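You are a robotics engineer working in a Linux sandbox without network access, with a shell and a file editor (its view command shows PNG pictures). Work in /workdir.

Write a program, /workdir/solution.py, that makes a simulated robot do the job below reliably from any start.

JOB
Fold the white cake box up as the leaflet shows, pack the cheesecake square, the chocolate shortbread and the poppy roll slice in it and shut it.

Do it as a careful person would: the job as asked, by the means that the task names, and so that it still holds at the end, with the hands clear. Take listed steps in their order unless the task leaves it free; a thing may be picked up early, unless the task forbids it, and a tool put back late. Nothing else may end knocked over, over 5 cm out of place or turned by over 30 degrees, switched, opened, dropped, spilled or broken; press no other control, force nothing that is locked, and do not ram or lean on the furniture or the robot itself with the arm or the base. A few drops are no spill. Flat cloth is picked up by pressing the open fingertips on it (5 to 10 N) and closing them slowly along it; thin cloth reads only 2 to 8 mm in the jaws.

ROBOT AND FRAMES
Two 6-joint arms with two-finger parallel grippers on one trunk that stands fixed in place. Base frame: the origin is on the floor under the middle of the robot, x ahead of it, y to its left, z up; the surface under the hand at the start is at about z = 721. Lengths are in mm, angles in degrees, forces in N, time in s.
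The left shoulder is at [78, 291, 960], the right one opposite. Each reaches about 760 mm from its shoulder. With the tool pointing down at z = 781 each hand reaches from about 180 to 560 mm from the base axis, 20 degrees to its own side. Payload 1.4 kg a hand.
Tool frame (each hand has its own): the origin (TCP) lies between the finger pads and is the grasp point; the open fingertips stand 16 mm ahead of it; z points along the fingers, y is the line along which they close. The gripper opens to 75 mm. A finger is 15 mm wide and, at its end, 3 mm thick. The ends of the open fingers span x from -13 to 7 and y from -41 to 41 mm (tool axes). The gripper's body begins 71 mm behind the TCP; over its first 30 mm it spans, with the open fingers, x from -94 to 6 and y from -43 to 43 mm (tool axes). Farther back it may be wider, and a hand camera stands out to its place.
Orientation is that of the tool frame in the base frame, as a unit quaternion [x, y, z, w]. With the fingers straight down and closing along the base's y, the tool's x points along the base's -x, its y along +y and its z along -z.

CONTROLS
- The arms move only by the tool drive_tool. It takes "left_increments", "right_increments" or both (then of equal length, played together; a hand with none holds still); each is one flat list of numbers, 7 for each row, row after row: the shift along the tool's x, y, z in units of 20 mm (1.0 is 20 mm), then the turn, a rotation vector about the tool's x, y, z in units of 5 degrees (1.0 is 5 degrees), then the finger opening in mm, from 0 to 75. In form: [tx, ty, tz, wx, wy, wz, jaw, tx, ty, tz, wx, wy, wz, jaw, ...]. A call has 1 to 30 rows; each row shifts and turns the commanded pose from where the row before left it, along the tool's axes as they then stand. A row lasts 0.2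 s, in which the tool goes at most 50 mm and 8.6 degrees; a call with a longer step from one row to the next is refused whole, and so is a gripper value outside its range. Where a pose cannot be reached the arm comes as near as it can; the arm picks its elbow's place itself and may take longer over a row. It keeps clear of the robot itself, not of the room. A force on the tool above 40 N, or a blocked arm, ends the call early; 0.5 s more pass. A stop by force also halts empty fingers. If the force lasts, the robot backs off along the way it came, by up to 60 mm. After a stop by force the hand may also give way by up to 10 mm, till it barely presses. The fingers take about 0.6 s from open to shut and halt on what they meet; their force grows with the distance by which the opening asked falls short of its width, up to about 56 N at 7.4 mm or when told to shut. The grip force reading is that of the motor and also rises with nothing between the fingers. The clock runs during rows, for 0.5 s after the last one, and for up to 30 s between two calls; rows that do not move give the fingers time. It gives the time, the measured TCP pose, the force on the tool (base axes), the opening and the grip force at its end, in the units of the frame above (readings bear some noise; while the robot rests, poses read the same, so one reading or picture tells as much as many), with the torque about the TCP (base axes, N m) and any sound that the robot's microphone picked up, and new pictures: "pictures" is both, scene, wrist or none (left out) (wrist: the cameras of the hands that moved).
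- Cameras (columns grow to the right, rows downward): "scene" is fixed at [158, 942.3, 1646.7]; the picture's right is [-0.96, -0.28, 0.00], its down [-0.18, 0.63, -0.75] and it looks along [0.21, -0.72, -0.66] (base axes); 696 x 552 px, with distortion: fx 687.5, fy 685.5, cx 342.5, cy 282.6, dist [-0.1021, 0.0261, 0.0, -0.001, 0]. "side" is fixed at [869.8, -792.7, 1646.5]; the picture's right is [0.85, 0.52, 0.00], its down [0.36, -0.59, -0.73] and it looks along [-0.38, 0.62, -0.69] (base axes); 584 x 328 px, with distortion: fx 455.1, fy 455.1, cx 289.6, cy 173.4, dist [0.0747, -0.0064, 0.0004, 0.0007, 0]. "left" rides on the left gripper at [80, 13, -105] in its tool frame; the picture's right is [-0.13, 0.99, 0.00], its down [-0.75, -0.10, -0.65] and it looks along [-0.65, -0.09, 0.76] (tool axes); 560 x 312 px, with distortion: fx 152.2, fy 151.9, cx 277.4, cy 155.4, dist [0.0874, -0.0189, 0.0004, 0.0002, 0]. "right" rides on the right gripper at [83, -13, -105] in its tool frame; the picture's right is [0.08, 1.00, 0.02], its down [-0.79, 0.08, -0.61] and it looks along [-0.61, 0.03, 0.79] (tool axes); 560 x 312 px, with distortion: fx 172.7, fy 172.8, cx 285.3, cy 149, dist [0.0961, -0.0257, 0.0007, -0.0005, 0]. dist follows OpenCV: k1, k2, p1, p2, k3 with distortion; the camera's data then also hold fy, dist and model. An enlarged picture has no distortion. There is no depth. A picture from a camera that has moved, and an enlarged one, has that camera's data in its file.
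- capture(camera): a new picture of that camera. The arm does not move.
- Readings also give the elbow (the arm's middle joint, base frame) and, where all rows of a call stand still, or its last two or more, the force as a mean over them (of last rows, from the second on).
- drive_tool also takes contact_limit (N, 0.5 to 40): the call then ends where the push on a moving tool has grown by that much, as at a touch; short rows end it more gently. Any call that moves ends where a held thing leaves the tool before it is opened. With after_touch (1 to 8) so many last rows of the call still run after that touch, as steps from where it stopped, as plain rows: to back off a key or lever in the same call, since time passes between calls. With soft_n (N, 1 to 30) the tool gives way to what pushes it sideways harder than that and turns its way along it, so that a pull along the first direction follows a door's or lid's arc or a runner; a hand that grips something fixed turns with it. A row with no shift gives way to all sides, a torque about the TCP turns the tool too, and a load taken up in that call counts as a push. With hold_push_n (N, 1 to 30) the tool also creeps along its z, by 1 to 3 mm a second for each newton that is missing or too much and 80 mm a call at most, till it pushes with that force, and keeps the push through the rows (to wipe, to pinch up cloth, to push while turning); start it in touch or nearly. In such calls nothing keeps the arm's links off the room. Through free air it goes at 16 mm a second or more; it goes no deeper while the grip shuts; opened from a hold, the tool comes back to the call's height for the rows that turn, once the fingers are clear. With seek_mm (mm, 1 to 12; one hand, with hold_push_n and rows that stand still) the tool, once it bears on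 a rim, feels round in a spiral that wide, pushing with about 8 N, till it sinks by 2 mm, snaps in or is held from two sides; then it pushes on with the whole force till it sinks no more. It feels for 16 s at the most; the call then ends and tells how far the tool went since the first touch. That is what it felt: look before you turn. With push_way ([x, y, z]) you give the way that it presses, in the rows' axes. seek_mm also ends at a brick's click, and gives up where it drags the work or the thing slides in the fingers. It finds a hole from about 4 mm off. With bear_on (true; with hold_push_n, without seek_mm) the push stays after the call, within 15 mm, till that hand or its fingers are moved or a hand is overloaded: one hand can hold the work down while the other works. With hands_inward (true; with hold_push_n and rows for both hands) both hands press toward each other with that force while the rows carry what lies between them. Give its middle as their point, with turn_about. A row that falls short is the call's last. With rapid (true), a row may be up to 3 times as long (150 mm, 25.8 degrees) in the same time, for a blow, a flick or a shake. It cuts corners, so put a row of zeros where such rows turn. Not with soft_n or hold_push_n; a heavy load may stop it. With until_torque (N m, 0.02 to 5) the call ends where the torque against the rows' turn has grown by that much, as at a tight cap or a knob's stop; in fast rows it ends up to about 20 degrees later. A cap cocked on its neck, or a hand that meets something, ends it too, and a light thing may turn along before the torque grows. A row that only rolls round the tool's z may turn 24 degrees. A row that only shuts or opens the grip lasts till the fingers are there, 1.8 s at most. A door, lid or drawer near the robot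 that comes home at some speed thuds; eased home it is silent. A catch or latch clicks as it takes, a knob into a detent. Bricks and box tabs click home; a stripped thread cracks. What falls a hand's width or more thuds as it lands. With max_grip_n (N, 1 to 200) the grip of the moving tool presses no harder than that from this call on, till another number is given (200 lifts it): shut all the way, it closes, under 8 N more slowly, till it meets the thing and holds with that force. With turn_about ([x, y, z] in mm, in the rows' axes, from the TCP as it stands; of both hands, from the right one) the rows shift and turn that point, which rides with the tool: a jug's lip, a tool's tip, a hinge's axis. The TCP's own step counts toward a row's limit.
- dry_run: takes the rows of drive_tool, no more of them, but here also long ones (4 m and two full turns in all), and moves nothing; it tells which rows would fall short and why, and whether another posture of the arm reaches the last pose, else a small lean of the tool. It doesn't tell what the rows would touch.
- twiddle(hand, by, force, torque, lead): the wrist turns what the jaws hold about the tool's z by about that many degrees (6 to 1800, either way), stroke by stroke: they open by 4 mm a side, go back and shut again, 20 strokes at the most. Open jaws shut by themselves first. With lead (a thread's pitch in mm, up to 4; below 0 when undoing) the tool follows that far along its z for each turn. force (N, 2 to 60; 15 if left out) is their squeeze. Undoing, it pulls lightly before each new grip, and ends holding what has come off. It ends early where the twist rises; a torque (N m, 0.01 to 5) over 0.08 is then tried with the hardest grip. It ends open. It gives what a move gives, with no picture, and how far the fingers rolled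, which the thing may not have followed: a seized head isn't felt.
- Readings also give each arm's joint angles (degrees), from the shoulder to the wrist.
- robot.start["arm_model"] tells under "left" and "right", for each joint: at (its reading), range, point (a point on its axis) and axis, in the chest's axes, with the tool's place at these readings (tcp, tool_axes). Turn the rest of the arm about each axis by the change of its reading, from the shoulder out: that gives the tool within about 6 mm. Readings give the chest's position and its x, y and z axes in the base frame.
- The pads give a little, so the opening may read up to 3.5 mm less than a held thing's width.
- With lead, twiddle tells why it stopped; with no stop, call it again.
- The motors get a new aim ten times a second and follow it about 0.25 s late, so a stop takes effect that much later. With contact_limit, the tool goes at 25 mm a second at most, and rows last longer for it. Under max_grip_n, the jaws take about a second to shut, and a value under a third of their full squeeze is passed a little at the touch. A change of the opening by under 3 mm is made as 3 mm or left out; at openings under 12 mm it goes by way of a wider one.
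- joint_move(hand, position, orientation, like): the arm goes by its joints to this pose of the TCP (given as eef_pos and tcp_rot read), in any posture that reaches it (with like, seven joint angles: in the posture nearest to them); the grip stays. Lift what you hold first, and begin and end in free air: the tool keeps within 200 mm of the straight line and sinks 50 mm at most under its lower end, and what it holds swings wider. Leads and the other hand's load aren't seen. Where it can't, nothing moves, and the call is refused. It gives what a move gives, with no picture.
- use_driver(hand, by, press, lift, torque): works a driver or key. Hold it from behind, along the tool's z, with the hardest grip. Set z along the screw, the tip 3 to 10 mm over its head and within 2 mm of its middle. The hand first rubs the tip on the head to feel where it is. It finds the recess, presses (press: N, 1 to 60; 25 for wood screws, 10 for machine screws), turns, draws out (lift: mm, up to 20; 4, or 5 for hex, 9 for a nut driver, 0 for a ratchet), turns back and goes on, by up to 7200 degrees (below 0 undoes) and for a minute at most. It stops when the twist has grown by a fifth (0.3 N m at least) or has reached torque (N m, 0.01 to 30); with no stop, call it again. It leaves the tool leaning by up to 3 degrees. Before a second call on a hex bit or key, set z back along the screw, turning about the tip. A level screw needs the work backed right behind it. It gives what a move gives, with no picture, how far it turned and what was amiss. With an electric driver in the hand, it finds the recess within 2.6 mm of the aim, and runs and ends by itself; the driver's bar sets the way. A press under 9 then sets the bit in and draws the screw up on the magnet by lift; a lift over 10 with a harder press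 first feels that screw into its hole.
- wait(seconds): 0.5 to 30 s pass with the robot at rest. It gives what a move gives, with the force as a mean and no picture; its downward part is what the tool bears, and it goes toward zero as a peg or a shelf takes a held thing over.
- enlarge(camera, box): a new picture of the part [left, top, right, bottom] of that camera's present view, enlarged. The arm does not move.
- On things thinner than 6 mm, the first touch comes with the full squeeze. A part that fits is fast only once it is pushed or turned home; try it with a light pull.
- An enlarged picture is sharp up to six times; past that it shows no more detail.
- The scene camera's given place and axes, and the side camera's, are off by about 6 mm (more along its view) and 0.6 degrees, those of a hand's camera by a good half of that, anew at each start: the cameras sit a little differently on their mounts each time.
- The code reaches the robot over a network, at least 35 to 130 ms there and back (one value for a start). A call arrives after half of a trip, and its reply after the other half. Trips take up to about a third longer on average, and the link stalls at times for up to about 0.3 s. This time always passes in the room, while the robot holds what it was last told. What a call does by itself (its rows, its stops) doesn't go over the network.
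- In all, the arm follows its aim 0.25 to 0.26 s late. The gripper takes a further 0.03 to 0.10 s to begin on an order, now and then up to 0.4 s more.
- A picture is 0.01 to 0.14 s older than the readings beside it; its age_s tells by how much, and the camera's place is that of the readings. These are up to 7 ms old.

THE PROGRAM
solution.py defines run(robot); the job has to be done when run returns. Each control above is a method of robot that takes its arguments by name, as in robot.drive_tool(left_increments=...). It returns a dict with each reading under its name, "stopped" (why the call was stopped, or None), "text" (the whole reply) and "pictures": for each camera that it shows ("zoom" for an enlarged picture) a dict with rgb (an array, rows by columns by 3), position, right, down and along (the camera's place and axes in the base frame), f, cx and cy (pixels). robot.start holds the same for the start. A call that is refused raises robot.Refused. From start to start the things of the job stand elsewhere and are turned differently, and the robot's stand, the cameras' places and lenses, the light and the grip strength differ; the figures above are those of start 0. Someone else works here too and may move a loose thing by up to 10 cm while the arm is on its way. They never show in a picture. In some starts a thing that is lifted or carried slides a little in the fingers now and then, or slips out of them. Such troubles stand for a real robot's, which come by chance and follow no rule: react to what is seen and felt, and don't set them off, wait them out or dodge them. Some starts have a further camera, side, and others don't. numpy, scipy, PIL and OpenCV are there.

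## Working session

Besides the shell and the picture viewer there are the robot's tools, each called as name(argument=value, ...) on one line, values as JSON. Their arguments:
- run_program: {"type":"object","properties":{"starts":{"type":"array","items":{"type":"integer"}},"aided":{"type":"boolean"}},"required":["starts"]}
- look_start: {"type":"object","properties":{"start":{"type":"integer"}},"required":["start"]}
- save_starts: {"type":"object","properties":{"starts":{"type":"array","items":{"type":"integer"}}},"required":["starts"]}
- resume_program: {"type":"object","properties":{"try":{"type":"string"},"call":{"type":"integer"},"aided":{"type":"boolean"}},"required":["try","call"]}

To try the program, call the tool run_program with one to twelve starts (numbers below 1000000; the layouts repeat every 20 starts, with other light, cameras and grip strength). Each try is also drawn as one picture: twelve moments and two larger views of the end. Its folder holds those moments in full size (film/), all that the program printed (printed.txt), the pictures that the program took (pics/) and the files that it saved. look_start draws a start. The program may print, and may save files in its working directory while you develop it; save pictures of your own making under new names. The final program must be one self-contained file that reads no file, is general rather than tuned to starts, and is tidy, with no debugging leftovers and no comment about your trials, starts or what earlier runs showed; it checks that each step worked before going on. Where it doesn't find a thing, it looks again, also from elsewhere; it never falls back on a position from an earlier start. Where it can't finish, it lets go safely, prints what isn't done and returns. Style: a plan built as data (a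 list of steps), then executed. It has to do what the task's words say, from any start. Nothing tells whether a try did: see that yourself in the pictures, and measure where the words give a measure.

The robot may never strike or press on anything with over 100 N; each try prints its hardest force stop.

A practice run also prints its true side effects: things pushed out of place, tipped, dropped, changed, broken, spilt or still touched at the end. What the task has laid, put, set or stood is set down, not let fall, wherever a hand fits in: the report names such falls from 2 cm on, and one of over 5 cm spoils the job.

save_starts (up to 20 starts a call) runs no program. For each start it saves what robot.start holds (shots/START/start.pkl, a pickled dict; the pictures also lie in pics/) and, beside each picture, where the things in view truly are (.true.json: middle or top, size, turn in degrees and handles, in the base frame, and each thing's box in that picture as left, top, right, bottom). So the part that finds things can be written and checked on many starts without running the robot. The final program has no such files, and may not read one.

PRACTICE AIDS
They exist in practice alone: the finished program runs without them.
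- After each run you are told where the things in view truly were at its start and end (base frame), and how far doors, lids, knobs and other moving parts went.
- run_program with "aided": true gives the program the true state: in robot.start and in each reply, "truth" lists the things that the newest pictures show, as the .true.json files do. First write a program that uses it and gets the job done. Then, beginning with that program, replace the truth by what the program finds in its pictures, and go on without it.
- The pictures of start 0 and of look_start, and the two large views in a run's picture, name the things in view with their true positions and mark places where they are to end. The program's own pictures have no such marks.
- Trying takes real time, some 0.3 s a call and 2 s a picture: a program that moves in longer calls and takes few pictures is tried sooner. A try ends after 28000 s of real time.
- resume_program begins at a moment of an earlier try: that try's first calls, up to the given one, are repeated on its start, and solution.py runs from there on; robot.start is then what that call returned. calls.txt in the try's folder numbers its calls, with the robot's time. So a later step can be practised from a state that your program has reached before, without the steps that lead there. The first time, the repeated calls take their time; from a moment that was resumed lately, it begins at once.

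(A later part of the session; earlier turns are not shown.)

```bash
cd /workdir && cat src/65_pack.py t.py off.py exp/dbg.py exp/g1.py mock.py; cat lg last mk
```

```text
# ---------------------------------------------------------------- packing

Pastry = namedtuple("Pastry", "name foot yaw width height")
SOFT_GRIP = 3.5
CELLS = (((35, -35), 90), ((-35, -35), 90), ((0, 35), 0))     # place in the box, way the jaws close


class Packer:
    def __init__(self, folder):
        self.folder, self.rig = folder, folder.rig

    def pack(self, pastry, cell):
        rig, box = self.rig, self.folder.box
        walls = cKDTree(box.cloud()[box.cloud()[:, 2] > rig.table + 6])

        def grip(foot, azimuth, pitch):
            R = downward(azimuth, -pitch)
            T = placed(foot, R, (-2, 0, 8))
            return raised(T, foot[2] + 4 - apply(T, [[6, 0, 16], [-6, 0, 16]])[:, 2].min())

        def merit(hand, poses, jaw):
            spare = rig.arms[hand].spare(poses)
            if spare < 2:
                return -99
            p, r = rig.sweep(hand, poses, jaw)
            return min(2 * spare, rig.shelf_gap((p, r)), 12, 12 + (walls.query(p)[0] - r).min(),
                       15 + (p[:, FINGERS:, 2] - r[FINGERS:]).min() - rig.table)

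        yaws = pastry.yaw + np.arange(0, 360, 90) if pastry.yaw is not None else np.arange(0, 360, 15)
        (spot, closing), plans = cell, []
        for hand in HANDS:
            picks = [(merit(hand, [T, raised(T, 40)], 75), pitch, T) for yaw in yaws for pitch in range(0, 56, 5)
                     for T in [grip(pastry.foot, yaw, pitch)]]
            puts = [(merit(hand, [T, raised(T, 30), raised(T, 65)], pastry.width + 6), pitch, T)
                    for turned in (90, -90) for pitch in range(0, 41, 5)
                    for T in [grip(box.at("base", *spot, CARD / 2), heading(box.T[:3, 0]) + closing + turned, pitch)]]
            plans += [(min(a[0], b[0]) - abs(a[1] - b[1]) / 3 - a[1] / 20, hand, a, b) for a in picks for b in puts]
        score, hand, (m1, p1, pick), (m2, p2, put) = max(plans, key=lambda plan: plan[0])
        note("pack", pastry.name, hand, float(m1), p1, float(m2), p2)
        arm = rig.arms[hand]
        rig.park(rig.other(hand))
        rig.travel(hand, raised(pick, 40), 75)
        rig.settle(hand)
        rig.move(hand, pick, step=10)
        rig.settle(hand)
        rig.play({hand: [Way(arm.goal, 0)] * 8}, slips=0, max_grip_n=SOFT_GRIP)
        over = raised(put, 68)
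        lifted = raised(blend(pick, put, .08), over[2, 3] - pick[2, 3])
        rig.play({hand: rig.line(hand, raised(pick, 15), lifted, over, step=14, swing=4)}, slips=0)
        rig.settle(hand)
        rig.play({hand: rig.line(hand, raised(put, 12), put, step=8)}, slips=0)
        rig.jaws(hand, arm.width + 10, max_grip_n=200)
        rig.move(hand, raised(put, 25), over)
exec(open('off.py').read())
np.set_printoptions(legacy='1.25')
def note(*a): print(*a[1:],end=' ')
T=[]
for n in range(20,32):
    p=f'runs/049_start{n}'; d=load(p); tb=d.views[-1].true
    b=fit(d.views,Box(*d.box),{},(12,8,5,3,2))[0]; G=b.T@inv(tb.T)
    depth,H=chart_room(d.views,d.table,footprint(b.cloud()))
    I=np.zeros(H.shape+(3,),np.uint8); I[:]=(90,130,220); I[depth<0]=60; I[footprint(b.cloud())]+=30
    I[H>0]=np.c_[np.full((H>0).sum(),255),np.clip(255-H[H>0]*2.2,0,255),0*H[H>0]]
    t0=time.time(); print(n,end=' '); P=find_pastries(d.views,d.table,(depth>0)&(H<TALL))
    for k,q in P.items():
        t=d.true[k]; print(k[:3],np.r_[(q.foot-apply(G,t['centre']))[:2],wrap(q.yaw-t['yaw']-heading(G[:3,0]),90)*(q.corners==4),q.width-t['size'][0],q.height-t['size'][2]].round().astype(int),end=' ')
        cv2.polylines(I,[np.int32(np.array(cells(prism(q)[:q.corners])).T[:,::-1])],True,(0,0,0))
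    print('%.1f'%(time.time()-t0))
    I=I[::-1,::-1].copy(); cv2.putText(I,str(n),(5,20),0,.7,(255,255,255),2); T.append(I)
sheet(T,4); print([d.true[k]['size'] for k in PASTRIES])
import glob,pickle,sys
def note(*a): pass
exec(''.join(open(f).read() for f in sorted(glob.glob('/workdir/src/*.py'))))
np.set_printoptions(precision=1,suppress=True,linewidth=200)
def start(n): return pickle.load(open(f'/workdir/shots/{n}/start.pkl','rb'))
import json,time
def things(n): return {t['name']:t for f in glob.glob(f'/workdir/shots/{n}/pics/*true.json') for t in json.load(open(f))['things']}
def draw(v,box,reach=3,k=2):
    I=cv2.resize(v.rgb,None,fx=k,fy=k,interpolation=cv2.INTER_CUBIC); m=v.match(box,reach)
    for p,n,o,f,r in zip(v.project(m.points)[0],m.normals,m.offsets,m.found,m.rim):
        cv2.circle(I,tuple(np.int32(np.rint((p+.5)*k-.5))),1,((0,255,0) if r else (0,0,255)) if f and abs(o)<1.3 else (255,0,0),-1)
    return I
def sheet(T,c):
    T=T+[T[0]*0]*(-len(T)%c); cv2.imwrite('/workdir/pics/m.png',np.vstack([np.hstack(T[i:i+c]) for i in range(0,len(T),c)])[...,::-1])
def xyw(b): return np.r_[b.T[:3,3],heading(b.T[:3,0])]
class D: pass
def load(path,cal=True,upto=None):
    d=D(); d.__dict__.update(pickle.load(open(path+'/d.pkl','rb'))); d.arms={h:Arm(d.start,h) for h in HANDS}; d.raw=d.views
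    if cal:
        for h in HANDS: d.arms[h].errors=d.errors[h]
    def view(i):
        p,table,a,T,f,n=d.raw[i]; p=dict(p); p['rgb']=cv2.imdecode(p['rgb'],1); arm=None
        if a: arm=d.arms[a[0]]; arm.q,arm.way,arm.push=a[1:]
        v=View(p,table,arm); v.true=Box(T,f); v.n=n; return v
    d.view=view; d.views=[view(i) for i in range(len(d.raw))[:upto]]
    return d
import pickle,time,traceback
np.set_printoptions(precision=1,suppress=True,linewidth=200,legacy='1.25')
LOG=open('log.txt','w')
def note(*a): print(*[np.round(x,1) if isinstance(x,float) else x for x in a],file=LOG,flush=True)
SH={'left side':'sF','right side':'sN','left front ear':'feF','right front ear':'feN','left back ear':'beF','right back ear':'beN','front wall':'fw','wall top':'wt','inner wall':'iw','back wall':'bw','lid':'lid','left lid wing':'wF','right lid wing':'wN','lid flap':'fl'}
def myname(n): return n.replace('left','far').replace('right','near').replace('lid ','')
AB={myname(k):v for k,v in SH.items()}
LAST={}; TRUE={'box':Box(np.eye(4))}
def soak(r):
    b=TRUE['box']; T=b.T; f=dict(b.folds)
    for t in r.get('truth') or []:
        if t['name']=='white cake box': T=pose(t['centre'],rot(Z,t['yaw']-180)); TRUE['tilt']=t['tilt']
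        elif t['name'][15:] in SH and 'now' in t: f[myname(t['name'][15:])]=t['now']
        elif 'box' not in t['name']: TRUE[t['name']]=t
    b=Box(T,f)
    for t in r.get('truth') or []:
        if t['name']=='white cake box lid' and not any(u['name'].endswith('back wall') for u in r['truth']):
            a=np.arange(0,100,1.); b=b.folded({'back wall':a[np.argmin([np.linalg.norm(b.folded({'back wall':x}).at('lid',0,-227.6)-t['centre']) for x in a])]})
    TRUE['box']=b
def tstr(full=False):
    b=TRUE['box']; s=''
    for k,v in [('box',"[%.0f,%.0f,%.0f]y%.0ft%s"%(*b.T[:3,3],heading(b.T[:3,0]),TRUE.get('tilt')))]+[(AB[n],'=%d'%round(b.folds[n])) for n in AB]:
        if LAST.get(k,'=0')!=v or (full and v!='=0'): s+=k+v+' '
        LAST[k]=v
    return s
DBG={'on':True,'n':0,'views':[],'looks':[],'eyes':None}
def trace(rig,paths):
    r=rig.reply; o=f"    #{DBG['n']}"; e=DBG['eyes']; Bi=inv(e.box.T) if e and e.box else np.eye(4)
    f=lambda v:'['+' '.join('%.0f'%x for x in v)+']'
    for h in paths:
        a=rig.arms[h]; p=apply(Bi@a.pose,TIP)
        o+=f" {h[0]}{f(p)} e{f(p-apply(Bi@a.goal,TIP))} w{a.width:.1f}"+(f" g{a.grip:.0f}" if a.grip>1 else '')
    ex={k:v for k,v in r.items() if v is not None and not k.startswith(('left_','right_','chest','left joints','right joints')) and k not in('text','time','pictures','truth','arm_model')}
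    if DBG['on'] or ex: note(o,tstr() if r.get('truth') else '',ex or '')
class Counted:
    def __init__(s,robot): s.r=robot; s.start=robot.start; s.Refused=robot.Refused; soak(s.start)
    def __getattr__(s,k):
        def f(**a): DBG['n']+=1; r=getattr(s.r,k)(**a); soak(r); return r
        return f
_vi=View.__init__
def _init(s,picture,table,arm=None):
    _vi(s,picture,table,arm); s.id=len(DBG['views']); b=TRUE['box']
    p=dict(picture); p['rgb']=cv2.imencode('.png',np.asarray(p['rgb']))[1]
    DBG['views'].append((p,table,arm and (arm.name,arm.q,arm.way,arm.push),b.T,b.folds,DBG['n']))
View.__init__=_init
def xyw(b): return np.r_[b.T[:3,3],heading(b.T[:3,0])]
def dump(rig,eyes,**more):
    S={k:v for k,v in rig.robot.start.items() if k!='pictures'}
    pickle.dump(dict(start=S,views=DBG['views'],looks=DBG['looks'],errors={h:a.errors for h,a in rig.arms.items()},table=rig.table,
        box=eyes.box and (eyes.box.T,eyes.box.folds),true={k:v for k,v in TRUE.items() if k!='box'},**more),open('d.pkl','wb'))
MOCK=[]
def run(robot):
    robot=Counted(robot); rig=Rig(robot); eyes=DBG['eyes']=Eyes(rig); DBG['on']=False
    try: eyes.survey()
    finally: dump(rig,eyes)
    note('cal',xyw(eyes.box)-xyw(TRUE['box']),np.array([support([v],eyes.box)[0] for v in eyes.views]).min(),len(eyes.views),rig.reply['time'],time.process_time())
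"""usage: python3 mock.py [start]  -- runs solution.py against an ideal robot; folds are faked by FAKE hooks"""
import sys,pickle,copy,time,os,numpy as np
G={}
exec(compile(open('/workdir/solution.py').read(),'solution.py','exec'),G)
globals().update({k:G[k] for k in ('pose','turn','Arm','Rotation','HANDS','JOINTS')})
class Refused(Exception): pass
class Mock:
    Refused=Refused
    def __init__(s,n):
        s.start=pickle.load(open(f'/workdir/shots/{n}/start.pkl','rb')); s.r=dict(s.start)
        s.a={h:Arm(s.start,h) for h in HANDS}; s.T={h:s.a[h].reading for h in HANDS}; s.w={h:75 for h in HANDS}; s.t=0; s.n=0
    def rep(s):
        s.n+=1
        for h in HANDS:
            q=np.zeros(7); q[JOINTS]=np.degrees(s.a[h].ik(s.T[h])[0])
            s.r.update({h+'_eef_pos':s.T[h][:3,3],h+'_tcp_rot':Rotation.from_matrix(s.T[h][:3,:3]).as_quat(),h+'_joint angles':q,h+'_width':s.w[h]})
        s.r['time']=s.t; s.r['truth']=[]
        return dict(s.r)
    def drive_tool(s,**a):
        for h in HANDS:
            R=np.reshape(a.get(h+'_increments',[]),(-1,7)); assert len(R)<=30
            for r in R:
                assert np.linalg.norm(r[:3])<=2.5 and np.linalg.norm(r[3:6])<=1.72 and 0<=r[6]<=75
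                s.T[h]=s.T[h]@pose(r[:3]*20,turn(np.radians(r[3:6]*5))); s.w[h]=r[6]
            s.t+=.2*len(R)
        s.t+=.5
        return s.rep()
    def joint_move(s,hand,position,orientation,**a): s.T[hand]=pose(position,Rotation.from_quat(orientation).as_matrix()); return s.rep()
    def wait(s,seconds): s.t+=seconds; return s.rep()
    def capture(s,**a): return s.rep()
    def enlarge(s,**a): return s.rep()
if __name__=='__main__':
    m=Mock(int(sys.argv[1]) if len(sys.argv)>1 else 12); G['MOCK'].append(1); t=time.time()
    G['run'](m); print('calls',m.n,'sim',round(m.t),'cpu',round(time.time()-t))
#!/bin/bash
# lg [n]: last n lines of newest run's log
tail -n ${1:-60} $(/workdir/last)/log.txt | cut -c1-${2:-170}
#!/bin/bash
ls -d /workdir/runs/*/ | sort -t/ -k4 -n | tail -${1:-1} | head -1
#!/bin/bash
cat src/*.py exp/dbg.py exp/$1.py > solution.py; python3 -m py_compile solution.py
```

```bash
cd /workdir && sed -i '/^Pastry = namedtuple("Pastry", "name foot/d' src/65_pack.py && python3 t.py 2>&1 | tr -s ' ' | cut -c1-220
```

```text
20 [(0.94, -1.15, 4), (0.95, -0.75, 4), (0.89, -0.73, 20), (0.67, -0.71, 20)] pop [ 0 0 0 -3 -3] che [ 1 -2 -1 -2 1] 1.5
21 [(0.92, -0.91, 4), (0.98, -1.47, 4), (0.98, -0.79, 20), (0.59, -0.63, 20), (0.97, -0.88, 4)] pop [ 2 2 0 -3 -4] che [ 2 2 1 -1 0] cho [ 1 1 1 -3 -3] 0.7
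22 [(0.95, -1.86, 4), (0.94, -0.63, 4), (0.89, -0.72, 20)] pop [ 2 2 0 -4 -3] che [ 0 2 0 -4 -1] cho [-1 0 0 -4 -5] 0.6
23 [(0.9, -1.08, 4), (0.92, -0.74, 20), (0.98, -0.71, 4), (0.78, -0.84, 20), (0.6, -1.4, 4)] cho [ 39 -388 4 -2 1] pop [ 0 0 0 -4 -3] che [ 1 1 0 -3 -1] 0.9
24 [(0.98, -1.68, 4), (0.98, -0.81, 20), (0.99, -0.8, 4), (0.96, -0.85, 4), (0.66, -0.88, 20)] pop [ 1 -1 0 -3 -4] che [-1 0 1 -3 -1] cho [ 0 1 0 -3 -4] 1.1
25 [(0.94, -0.64, 4), (0.91, -0.87, 20), (0.87, -2.06, 4)] cho [-2 -2 1 -3 -3] pop [ 1 1 0 -4 -3] che [ 0 0 0 -2 0] 0.6
26 [(0.96, -0.56, 4), (0.88, -1.58, 4), (0.93, -0.81, 20), (0.65, -0.49, 4), (0.66, -0.24, 20)] che [-1 -1 0 -1 0] pop [-1 -2 0 -2 -4] cho [ 0 -2 0 -2 -5] 0.5
27 [(0.97, -0.59, 4), (0.96, -1.37, 4), (0.91, -0.91, 20), (0.74, -0.82, 20)] pop [ 0 0 0 -3 -4] cho [ 1 1 0 -3 -3] che [ 2 1 1 -3 -3] 0.6
28 [(0.93, -0.77, 4), (0.87, -1.31, 4), (0.94, -0.9, 20)] che [ 2 2 -1 -3 0] pop [ 3 0 0 -5 -4] 0.7
29 [(0.9, -1.57, 4), (0.95, -0.49, 4), (0.88, -0.89, 20)] pop [ 1 0 0 -3 -3] cho [ 2 -2 0 -2 -1] che [ 1 0 -1 -2 2] 0.5
30 [(0.89, -0.82, 4), (0.94, -1.55, 4), (0.84, -0.71, 20), (0.65, -0.92, 20)] pop [ 2 1 0 -5 -4] che [ 2 1 0 -2 0] cho [ 3 0 1 -3 -3] 0.9
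31 [(0.94, -1.62, 4), (0.96, -0.74, 4), (0.88, -0.78, 20), (0.66, -0.78, 4), (0.96, -0.69, 4)] che [ 2 1 0 -3 0] pop [ 3 2 0 -3 -5] cho [-1 1 0 -2 -5] 0.6
[[49.0, 49.0, 21.0], [56.0, 56.0, 24.0], [51.0, 51.0, 22.0]]
```

View /workdir/pics/m.png

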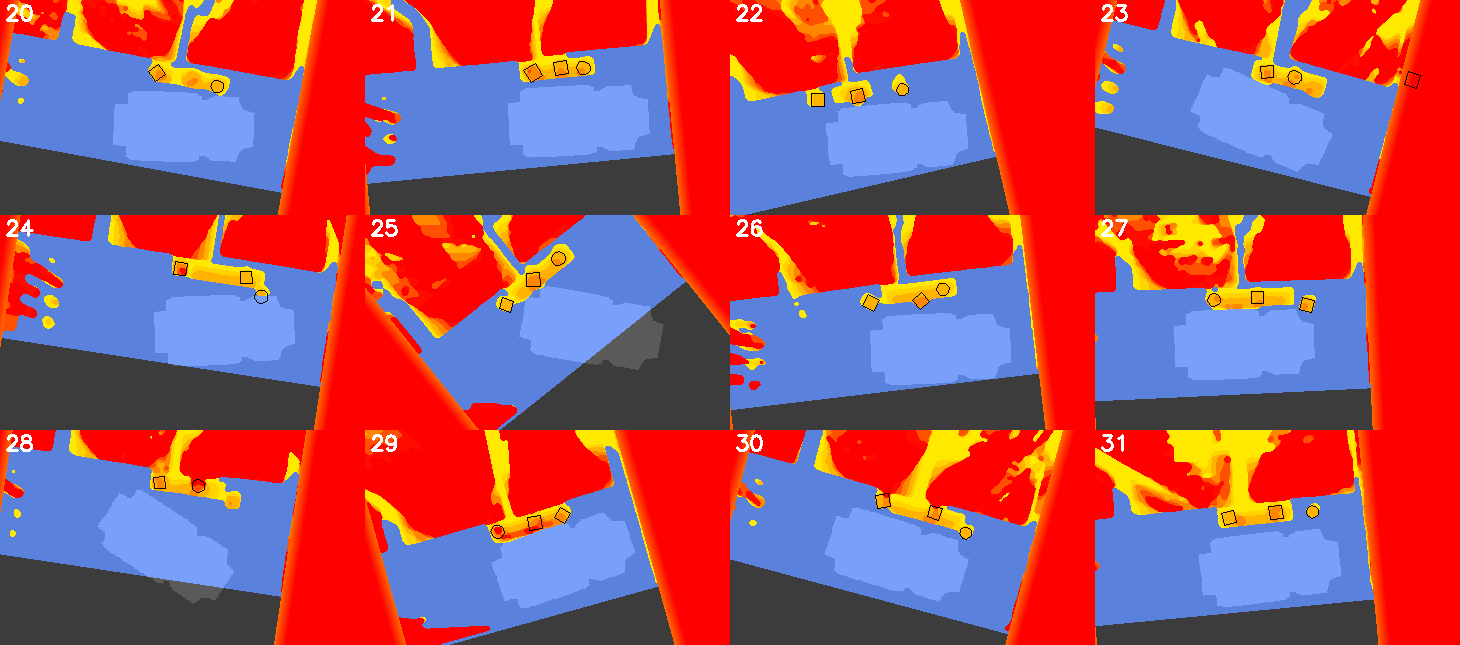

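```bash
cd /workdir && tail -n 30 exp/f[1-9].py | cut -c1-220
```

```text
==> exp/f1.py <==
PRESS=16; SPLIT=False
def body(robot,rig,eyes,F):
    DBG['on']=False
    for k in range(2):
        F.slide(pose([375,120,722],rot(Z,-3))); eyes.look()
    DBG['on']=False
    for g in (1,-1):
        name=ENDS[g]+' side'
        for k in range(6):
            if F.box.folds[name]>26: break
            F.prise(name,52,F.box.folds[name],(0,60,-60)); fake(F,**{'s'+'.FN'[g]:30}); eyes.look((100*g,0,0),120)
        F.stand(name,127); fake(F,**{'s'+'.FN'[g]:72}); eyes.look((100*g,0,0),120)
    for g in (1,-1):
        F.ear(g,'front',[(0,-60),(0,-115),(0,-180)]); fake(F,**{'fe'+'.FN'[g]:72}); eyes.look((0,100,0),130)
    DBG['on']=True
    F.front(); eyes.look((0,100,0),130)

==> exp/f2.py <==
def body(robot,rig,eyes,F):
    fake(F,sF=72,sN=72,feF=72,feN=72)
    if MOCK: F.box.T=pose([401,87,722],rot(Z,-9))
    F.front(); eyes.look((0,100,0),130)

==> exp/f3.py <==
def body(robot,rig,eyes,F):
    fake(F,sF=72,sN=72); T=pose([370,135,722],rot(Z,-5)); DBG['on']=False
    F.carry(T,['far side','near side']); eyes.look()
    if MOCK: F.box.T=T
    for g in (1,-1):
        F.overfold(ENDS[g]+' side',12); fake(F,**{'s'+'.FN'[g]:88}); eyes.look()
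    for g in (1,-1):
        F.ear(g,'front',[(0,-60),(0,-115),(0,-180)]); fake(F,**{'fe'+'.FN'[g]:85}); eyes.look((0,100,0),130)
    DBG['on']=True; PK['cam']='hand'
    F.front(); eyes.look((0,100,0),130)

==> exp/f4.py <==
def body(robot,rig,eyes,F):
    DBG['on']=True; PK['cam']='hand'
    rig.arms['right'].jaw=0
    B=F.box.T; h='left'; R=downward(180,-15)
    def W(u,z,w,y=90.5): return Way(B@placed([u,y-w/2,z],R,(6,0,16)),w)
    def squeeze(u,z,n):
        rig.follow(h,W(u,24,22),W(u,z,22))
        rig.follow(h,W(u,z+2,12),Way(W(u,z+5,7).pose,0)); rig.jaws(h,0)
        rig.jaws(h,0,max_grip_n=n)
        T=W(u,3,7).pose
        for f in (5,10,15,20,25):
            rig.move(h,T,push=wrench(T,(TIP,-f*Z)))
        rig.move(h,T)
        rig.play({h:[W(u,4,20)]*3},max_grip_n=200)
        eyes.look((0,100,0),130)
        return F.box.folds['wall top']+F.box.folds['inner wall']>174
    for u,z,n in ((0,13,8),(0,13,14),(0,13,20)):
        if squeeze(u,z,n): break
    rig.move(h,raised(rig.arms[h].goal,70)); eyes.look((0,100,0),130)

==> exp/f5.py <==
def body(robot,rig,eyes,F):
    fake(F,sF=89,sN=89,feF=89,feN=89)
    if MOCK: F.box.T=pose([378,135,722],rot(Z,-3))
    DBG['on']=False
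    fake(F,fw=90,wt=90,iw=90); eyes.look((0,100,0),130)
    for g in (1,-1):
      for k in range(2):
        if F.box.folds[ENDS[g]+' back ear']>88: break
        F.ear(g,'back',[(0,50),(0,-220),(0,-290)]); fake(F,**{'be'+'.FN'[g]:90}); eyes.look((0,-100,0),200)
    DBG['on']=True
    F.back(); DBG['on']=False; fake(F,bw=50); eyes.look((0,-150,100),200)
    T=pose([380,130,722],rot(Z,-11)); F.carry(T,['front wall']); eyes.look((0,-150,100),200)
    if MOCK: F.box.T=T
    for g in (1,-1):
        F.wing(g,7-7*g); fake(F,**{'w'+'.FN'[g]:95}); eyes.look((0,-150,100),200)
    F.flap(0); eyes.look((0,-150,100),200)

==> exp/f6.py <==
def body(robot,rig,eyes,F):
    fake(F,sF=89,sN=89,feF=89,feN=89,fw=90,wt=90,iw=90,beF=90,beN=90,wF=93,fl=66)
    F.box.folds['near wing']=93
    if MOCK: F.box.T=pose([381,137,722],rot(Z,-11))
    DBG['on']=False
    T=pose([335,140,722],rot(Z,-3)); F.carry(T,['front wall']); eyes.look((0,-150,100),200)
    if MOCK: F.box.T=T; eyes.look()
    P=Packer(F); DBG['on']=True
    for p,c in zip((Pastry('choc',vec(590,114,723),-84,56,19),Pastry('chee',vec(599,23,723),-178,51,23),Pastry('popp',vec(575,-102,722),None,52,19)),CELLS):
        P.pack(p,c); eyes.look()
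    DBG['on']=False
    h=F.lower_lid(); eyes.look(); DBG['on']=True; PK['c']=(0,30,60); PK['half']=130
    F.tuck(rig.other(h)); eyes.look()
    rig.move(h,backed(rig.arms[h].goal,60)); eyes.look(); rig.wait(10); eyes.look((0,0,40),120)

==> exp/f7.py <==
def body(robot,rig,eyes,F):
    fake(F,sF=89,sN=89,feF=89,feN=89,fw=90,wt=90,iw=90,beF=90,beN=90,wF=93,bw=27)
    if MOCK: F.box.T=pose([381,137,722],rot(Z,-11))
    PK['c']=(-80,-200,180); PK['half']=110
    old=rig.play
    def play(paths,*a,**k):
        old(paths,*a,**k)
        if 'right' in paths: peek('right')
    rig.play=play
    F.wing(-1,14); eyes.look((-90,-200,100),60)

==> exp/f8.py <==
def body(robot,rig,eyes,F):
    fake(F,sF=89,sN=89,feF=89,feN=89,fw=90,wt=90,iw=90,beF=90,beN=90,wF=70,wN=76,fl=14)
    if MOCK: F.box.T=pose([399,162,722],rot(Z,0))
    DBG['on']=False; eyes.look((0,-330,0),60)
    for name,c in (('far wing',(100,-240,0)),('near wing',(-100,-240,0))):
        DBG['on']=True; F.overfold(name,24,160); DBG['on']=False; F.box.folds[name]=93; eyes.look(c,60)
    T=pose([380,130,722],rot(Z,0)); F.carry(T,['front wall']); eyes.look((0,-150,100),200)
    if MOCK: F.box.T=T; eyes.look()
    F.prise('flap',45,14,(0,40,-40)); F.box.folds['flap']=30; eyes.look((0,-330,0),60)
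    F.stand('flap',122); F.box.folds['flap']=68; eyes.look((0,-330,0),60)
    T=pose([335,140,722],rot(Z,-3)); F.carry(T,['front wall']); eyes.look((0,-150,100),200)
    if MOCK: F.box.T=T; eyes.look()
    P=Packer(F)
    for p,c in zip((Pastry('choc',vec(590,114,723),-84,56,19),Pastry('chee',vec(599,23,723),-178,51,23),Pastry('popp',vec(575,-102,722),None,52,19)),CELLS):
        P.pack(p,c); eyes.look()
    PK['c']=(0,-20,70); PK['half']=130
    h=F.lower_lid(); eyes.look(); PK['c']=(0,30,60)
    F.tuck(rig.other(h)); eyes.look()
    rig.move(h,backed(rig.arms[h].goal,60)); eyes.look(); rig.wait(10); eyes.look((0,0,40),120)

==> exp/f9.py <==
def body(robot,rig,eyes,F):
    fake(F,sF=89,sN=89,feF=89,feN=89,fw=90,wt=90,iw=90,beF=90,beN=90,wF=90,wN=90,fl=66)
    if MOCK: F.box.T=pose([336,147,722],rot(Z,0))
    PK['c']=(60,10,60); PK['half']=100; PK['cam']='scene'
    h='right'
    if F.box.T[2,3]<600: return
    for lid,s,tilt in ((22,130,22),(34,110,27),(46,90,33),(56,78,39),(68,70,44)):
        w=F.behind((180,0),shut_to(lid).at("lid",0,-141.6-s,-1),tilt,0)
        w=w._replace(push=wrench(w.pose,(TIP,90/s*F.box.T[:3,:3]@vec(0,cosd(lid),-sind(lid)))))
        rig.follow(h,w,step=8)
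    peek(h)
    rig.move('left',backed(rig.arms['left'].goal,70)); eyes.look()
    F.tuck('left'); peek(h)
    rig.move(h,backed(rig.arms[h].goal,60)); peek(h); rig.wait(20); eyes.look((0,0,40),120)
```

```bash
cd /workdir; ls runs/048*/ runs/048*/film | head -40
```

```text
runs/048_start12/:
calls.txt
film
film.png
log.txt
pics
printed.txt
rec.pkl
solution.py

runs/048_start12/film:
00_967s.png
01_967s.png
02_970s.png
03_970s.png
04_970s.png
05_970s.png
06_1033s.png
07_1033s.png
08_1033s.png
09_1033s.png
10_1033s.png
11_1033s.png
```

```bash
cd /workdir && cut -c1-170 runs/048_start12/log.txt | head -60; cat exp/phys.py | cut -c1-200 | head -30
```

```text
look #4 box[335,147,722]y-3t0 fw=90 iw=90 wt=89 fl=66 feN=90 lid=11 wF=90 wN=94 sN=91 sF=91 bw=90 BW=90
  #5 r[-0 -40 175] e[-0 2 2] w0.0 g37 lid=22  
  #6 r[2 -26 148] e[2 3 4] w0.0 g37 lid=34  
  #7 r[-1 -23 116] e[-1 2 1] w0.0 g37 lid=46 beN=92 beF=91 BW=91 
  #8 r[-1 -22 99] e[-1 3 3] w0.0 g37 lid=55 BW=90 
  #9 r[-0 -23 81] e[-0 2 1] w0.0 g37 lid=67  
  #11 l[-4 146 61] e[-2 -1 -3] w0.0 g40 feF=90  
look #12 box[335,147,722]y-3t0 lid=67 wt=89 fl=66 fw=90 iw=90 bw=90 wN=94 wF=90 feN=90 beN=92 beF=91 BW=90
  #13 l[-0 74 153] e[-0 0 -2] w72.4  
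  #14 l[-1 68 98] e[-1 -1 1] w56.5 fl=67 lid=68 BW=91 
  #15 r[-0 -93 42] e[-0 -1 2] w0.0 g37  
  #17 l[-1 57 97] e[-1 4 -0] w25.7 g2 fl=119 bw=87 lid=74 BW=87 
  #19 l[-2 61 69] e[-2 1 -0] w28.8 g1 box[334,147,722]y-2t0 fl=118 beF=90 beN=90 lid=83 wN=93 BW=88 
  #21 l[-1 65 71] e[-1 -1 -0] w32.1 box[335,147,722]y-2t0 fl=92 lid=85 BW=87 
  #23 l[-2 63 69] e[-2 2 0] w21.6 box[335,146,722]y-2t0 fl=91 lid=87 BW=88 
  #25 l[-1 61 53] e[-1 -1 1] w21.6 bw=88 fl=88 lid=92  
  #27 l[-1 61 50] e[-1 -0 -2] w21.6 fl=87 lid=93  
  #29 l[-1 61 51] e[-1 -1 -2] w21.6  
  #30 l[-1 61 124] e[-1 -0 -3] w21.6  
  #32 r[-0 -131 82] e[-0 3 -2] w0.0 g37  
look #35 box[335,146,722]y-2t0 bw=88 wt=89 beF=90 beN=90 lid=93 fl=87 iw=90 fw=90 feN=90 wF=90 wN=93 BW=88
class TrueEyes:
    def __init__(s,rig): s.rig=rig; s.box=Box(pose([378,125,722],rot(Z,-3))); s.look()
    def look(s,c=(0,0,0),half=200):
        if not CAM:
            for cam in ('side','scene'): r=s.rig.robot.capture(camera=cam); CAM[cam]=r['pictures'][cam]; true_box(r,s.box)
        else: r=shot(s.rig.robot,c,half,'side'); true_box(r,s.box)
        DBG['B']=s.box.T; s.rig.table=721.; s.rig.clutter=cKDTree(s.box.cloud()); note('look #%d'%DBG['n'],tstr(r,True))
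def setup(robot,resync=False):
    robot=PK["robot"]=Counted(robot); rig=Rig(robot)
    rig.arms['left'].errors[:6]=[-0.66,-1.11,0.04,0.25,-1.08,-1.19]; rig.arms['left'].errors[12:]=[.13,.02,.31,-.42]
    rig.arms['right'].errors[:6]=[-1.31,-0.17,0.3,1.54,-1.25,0.84]; rig.arms['right'].errors[12:]=[.11,-.1,.5,-.58]
    for h,a in rig.arms.items():
        a.errors[1:3]-=.18
        if resync:
            T=a.reading; rig.take(robot.joint_move(hand=h,position=[float(x) for x in T[:3,3]],orientation=[float(x) for x in Rotation.from_matrix(T[:3,:3]).as_quat()])); a.restart(T)
    eyes=TrueEyes(rig)
    return robot,rig,eyes,Folder(rig,eyes)
def run(robot):
    try: body(*setup(robot,robot.start['time']>0))
    finally: pickle.dump(DBG['rec'],open('rec.pkl','wb'))
PK={'c':(0,100,30),'half':110,'cam':'side'}
def peek(hand):
    if PK['cam']=='hand': PK['robot'].enlarge(camera=hand,box=[140,50,420,230])
    else: shot(PK['robot'],PK['c'],PK['half'],PK['cam'])
MOCK=[]
def fake(F,**k):
    if MOCK:
        for n,v in k.items(): F.box.folds[myname({b:a for a,b in SH.items()}[n])]=v
```

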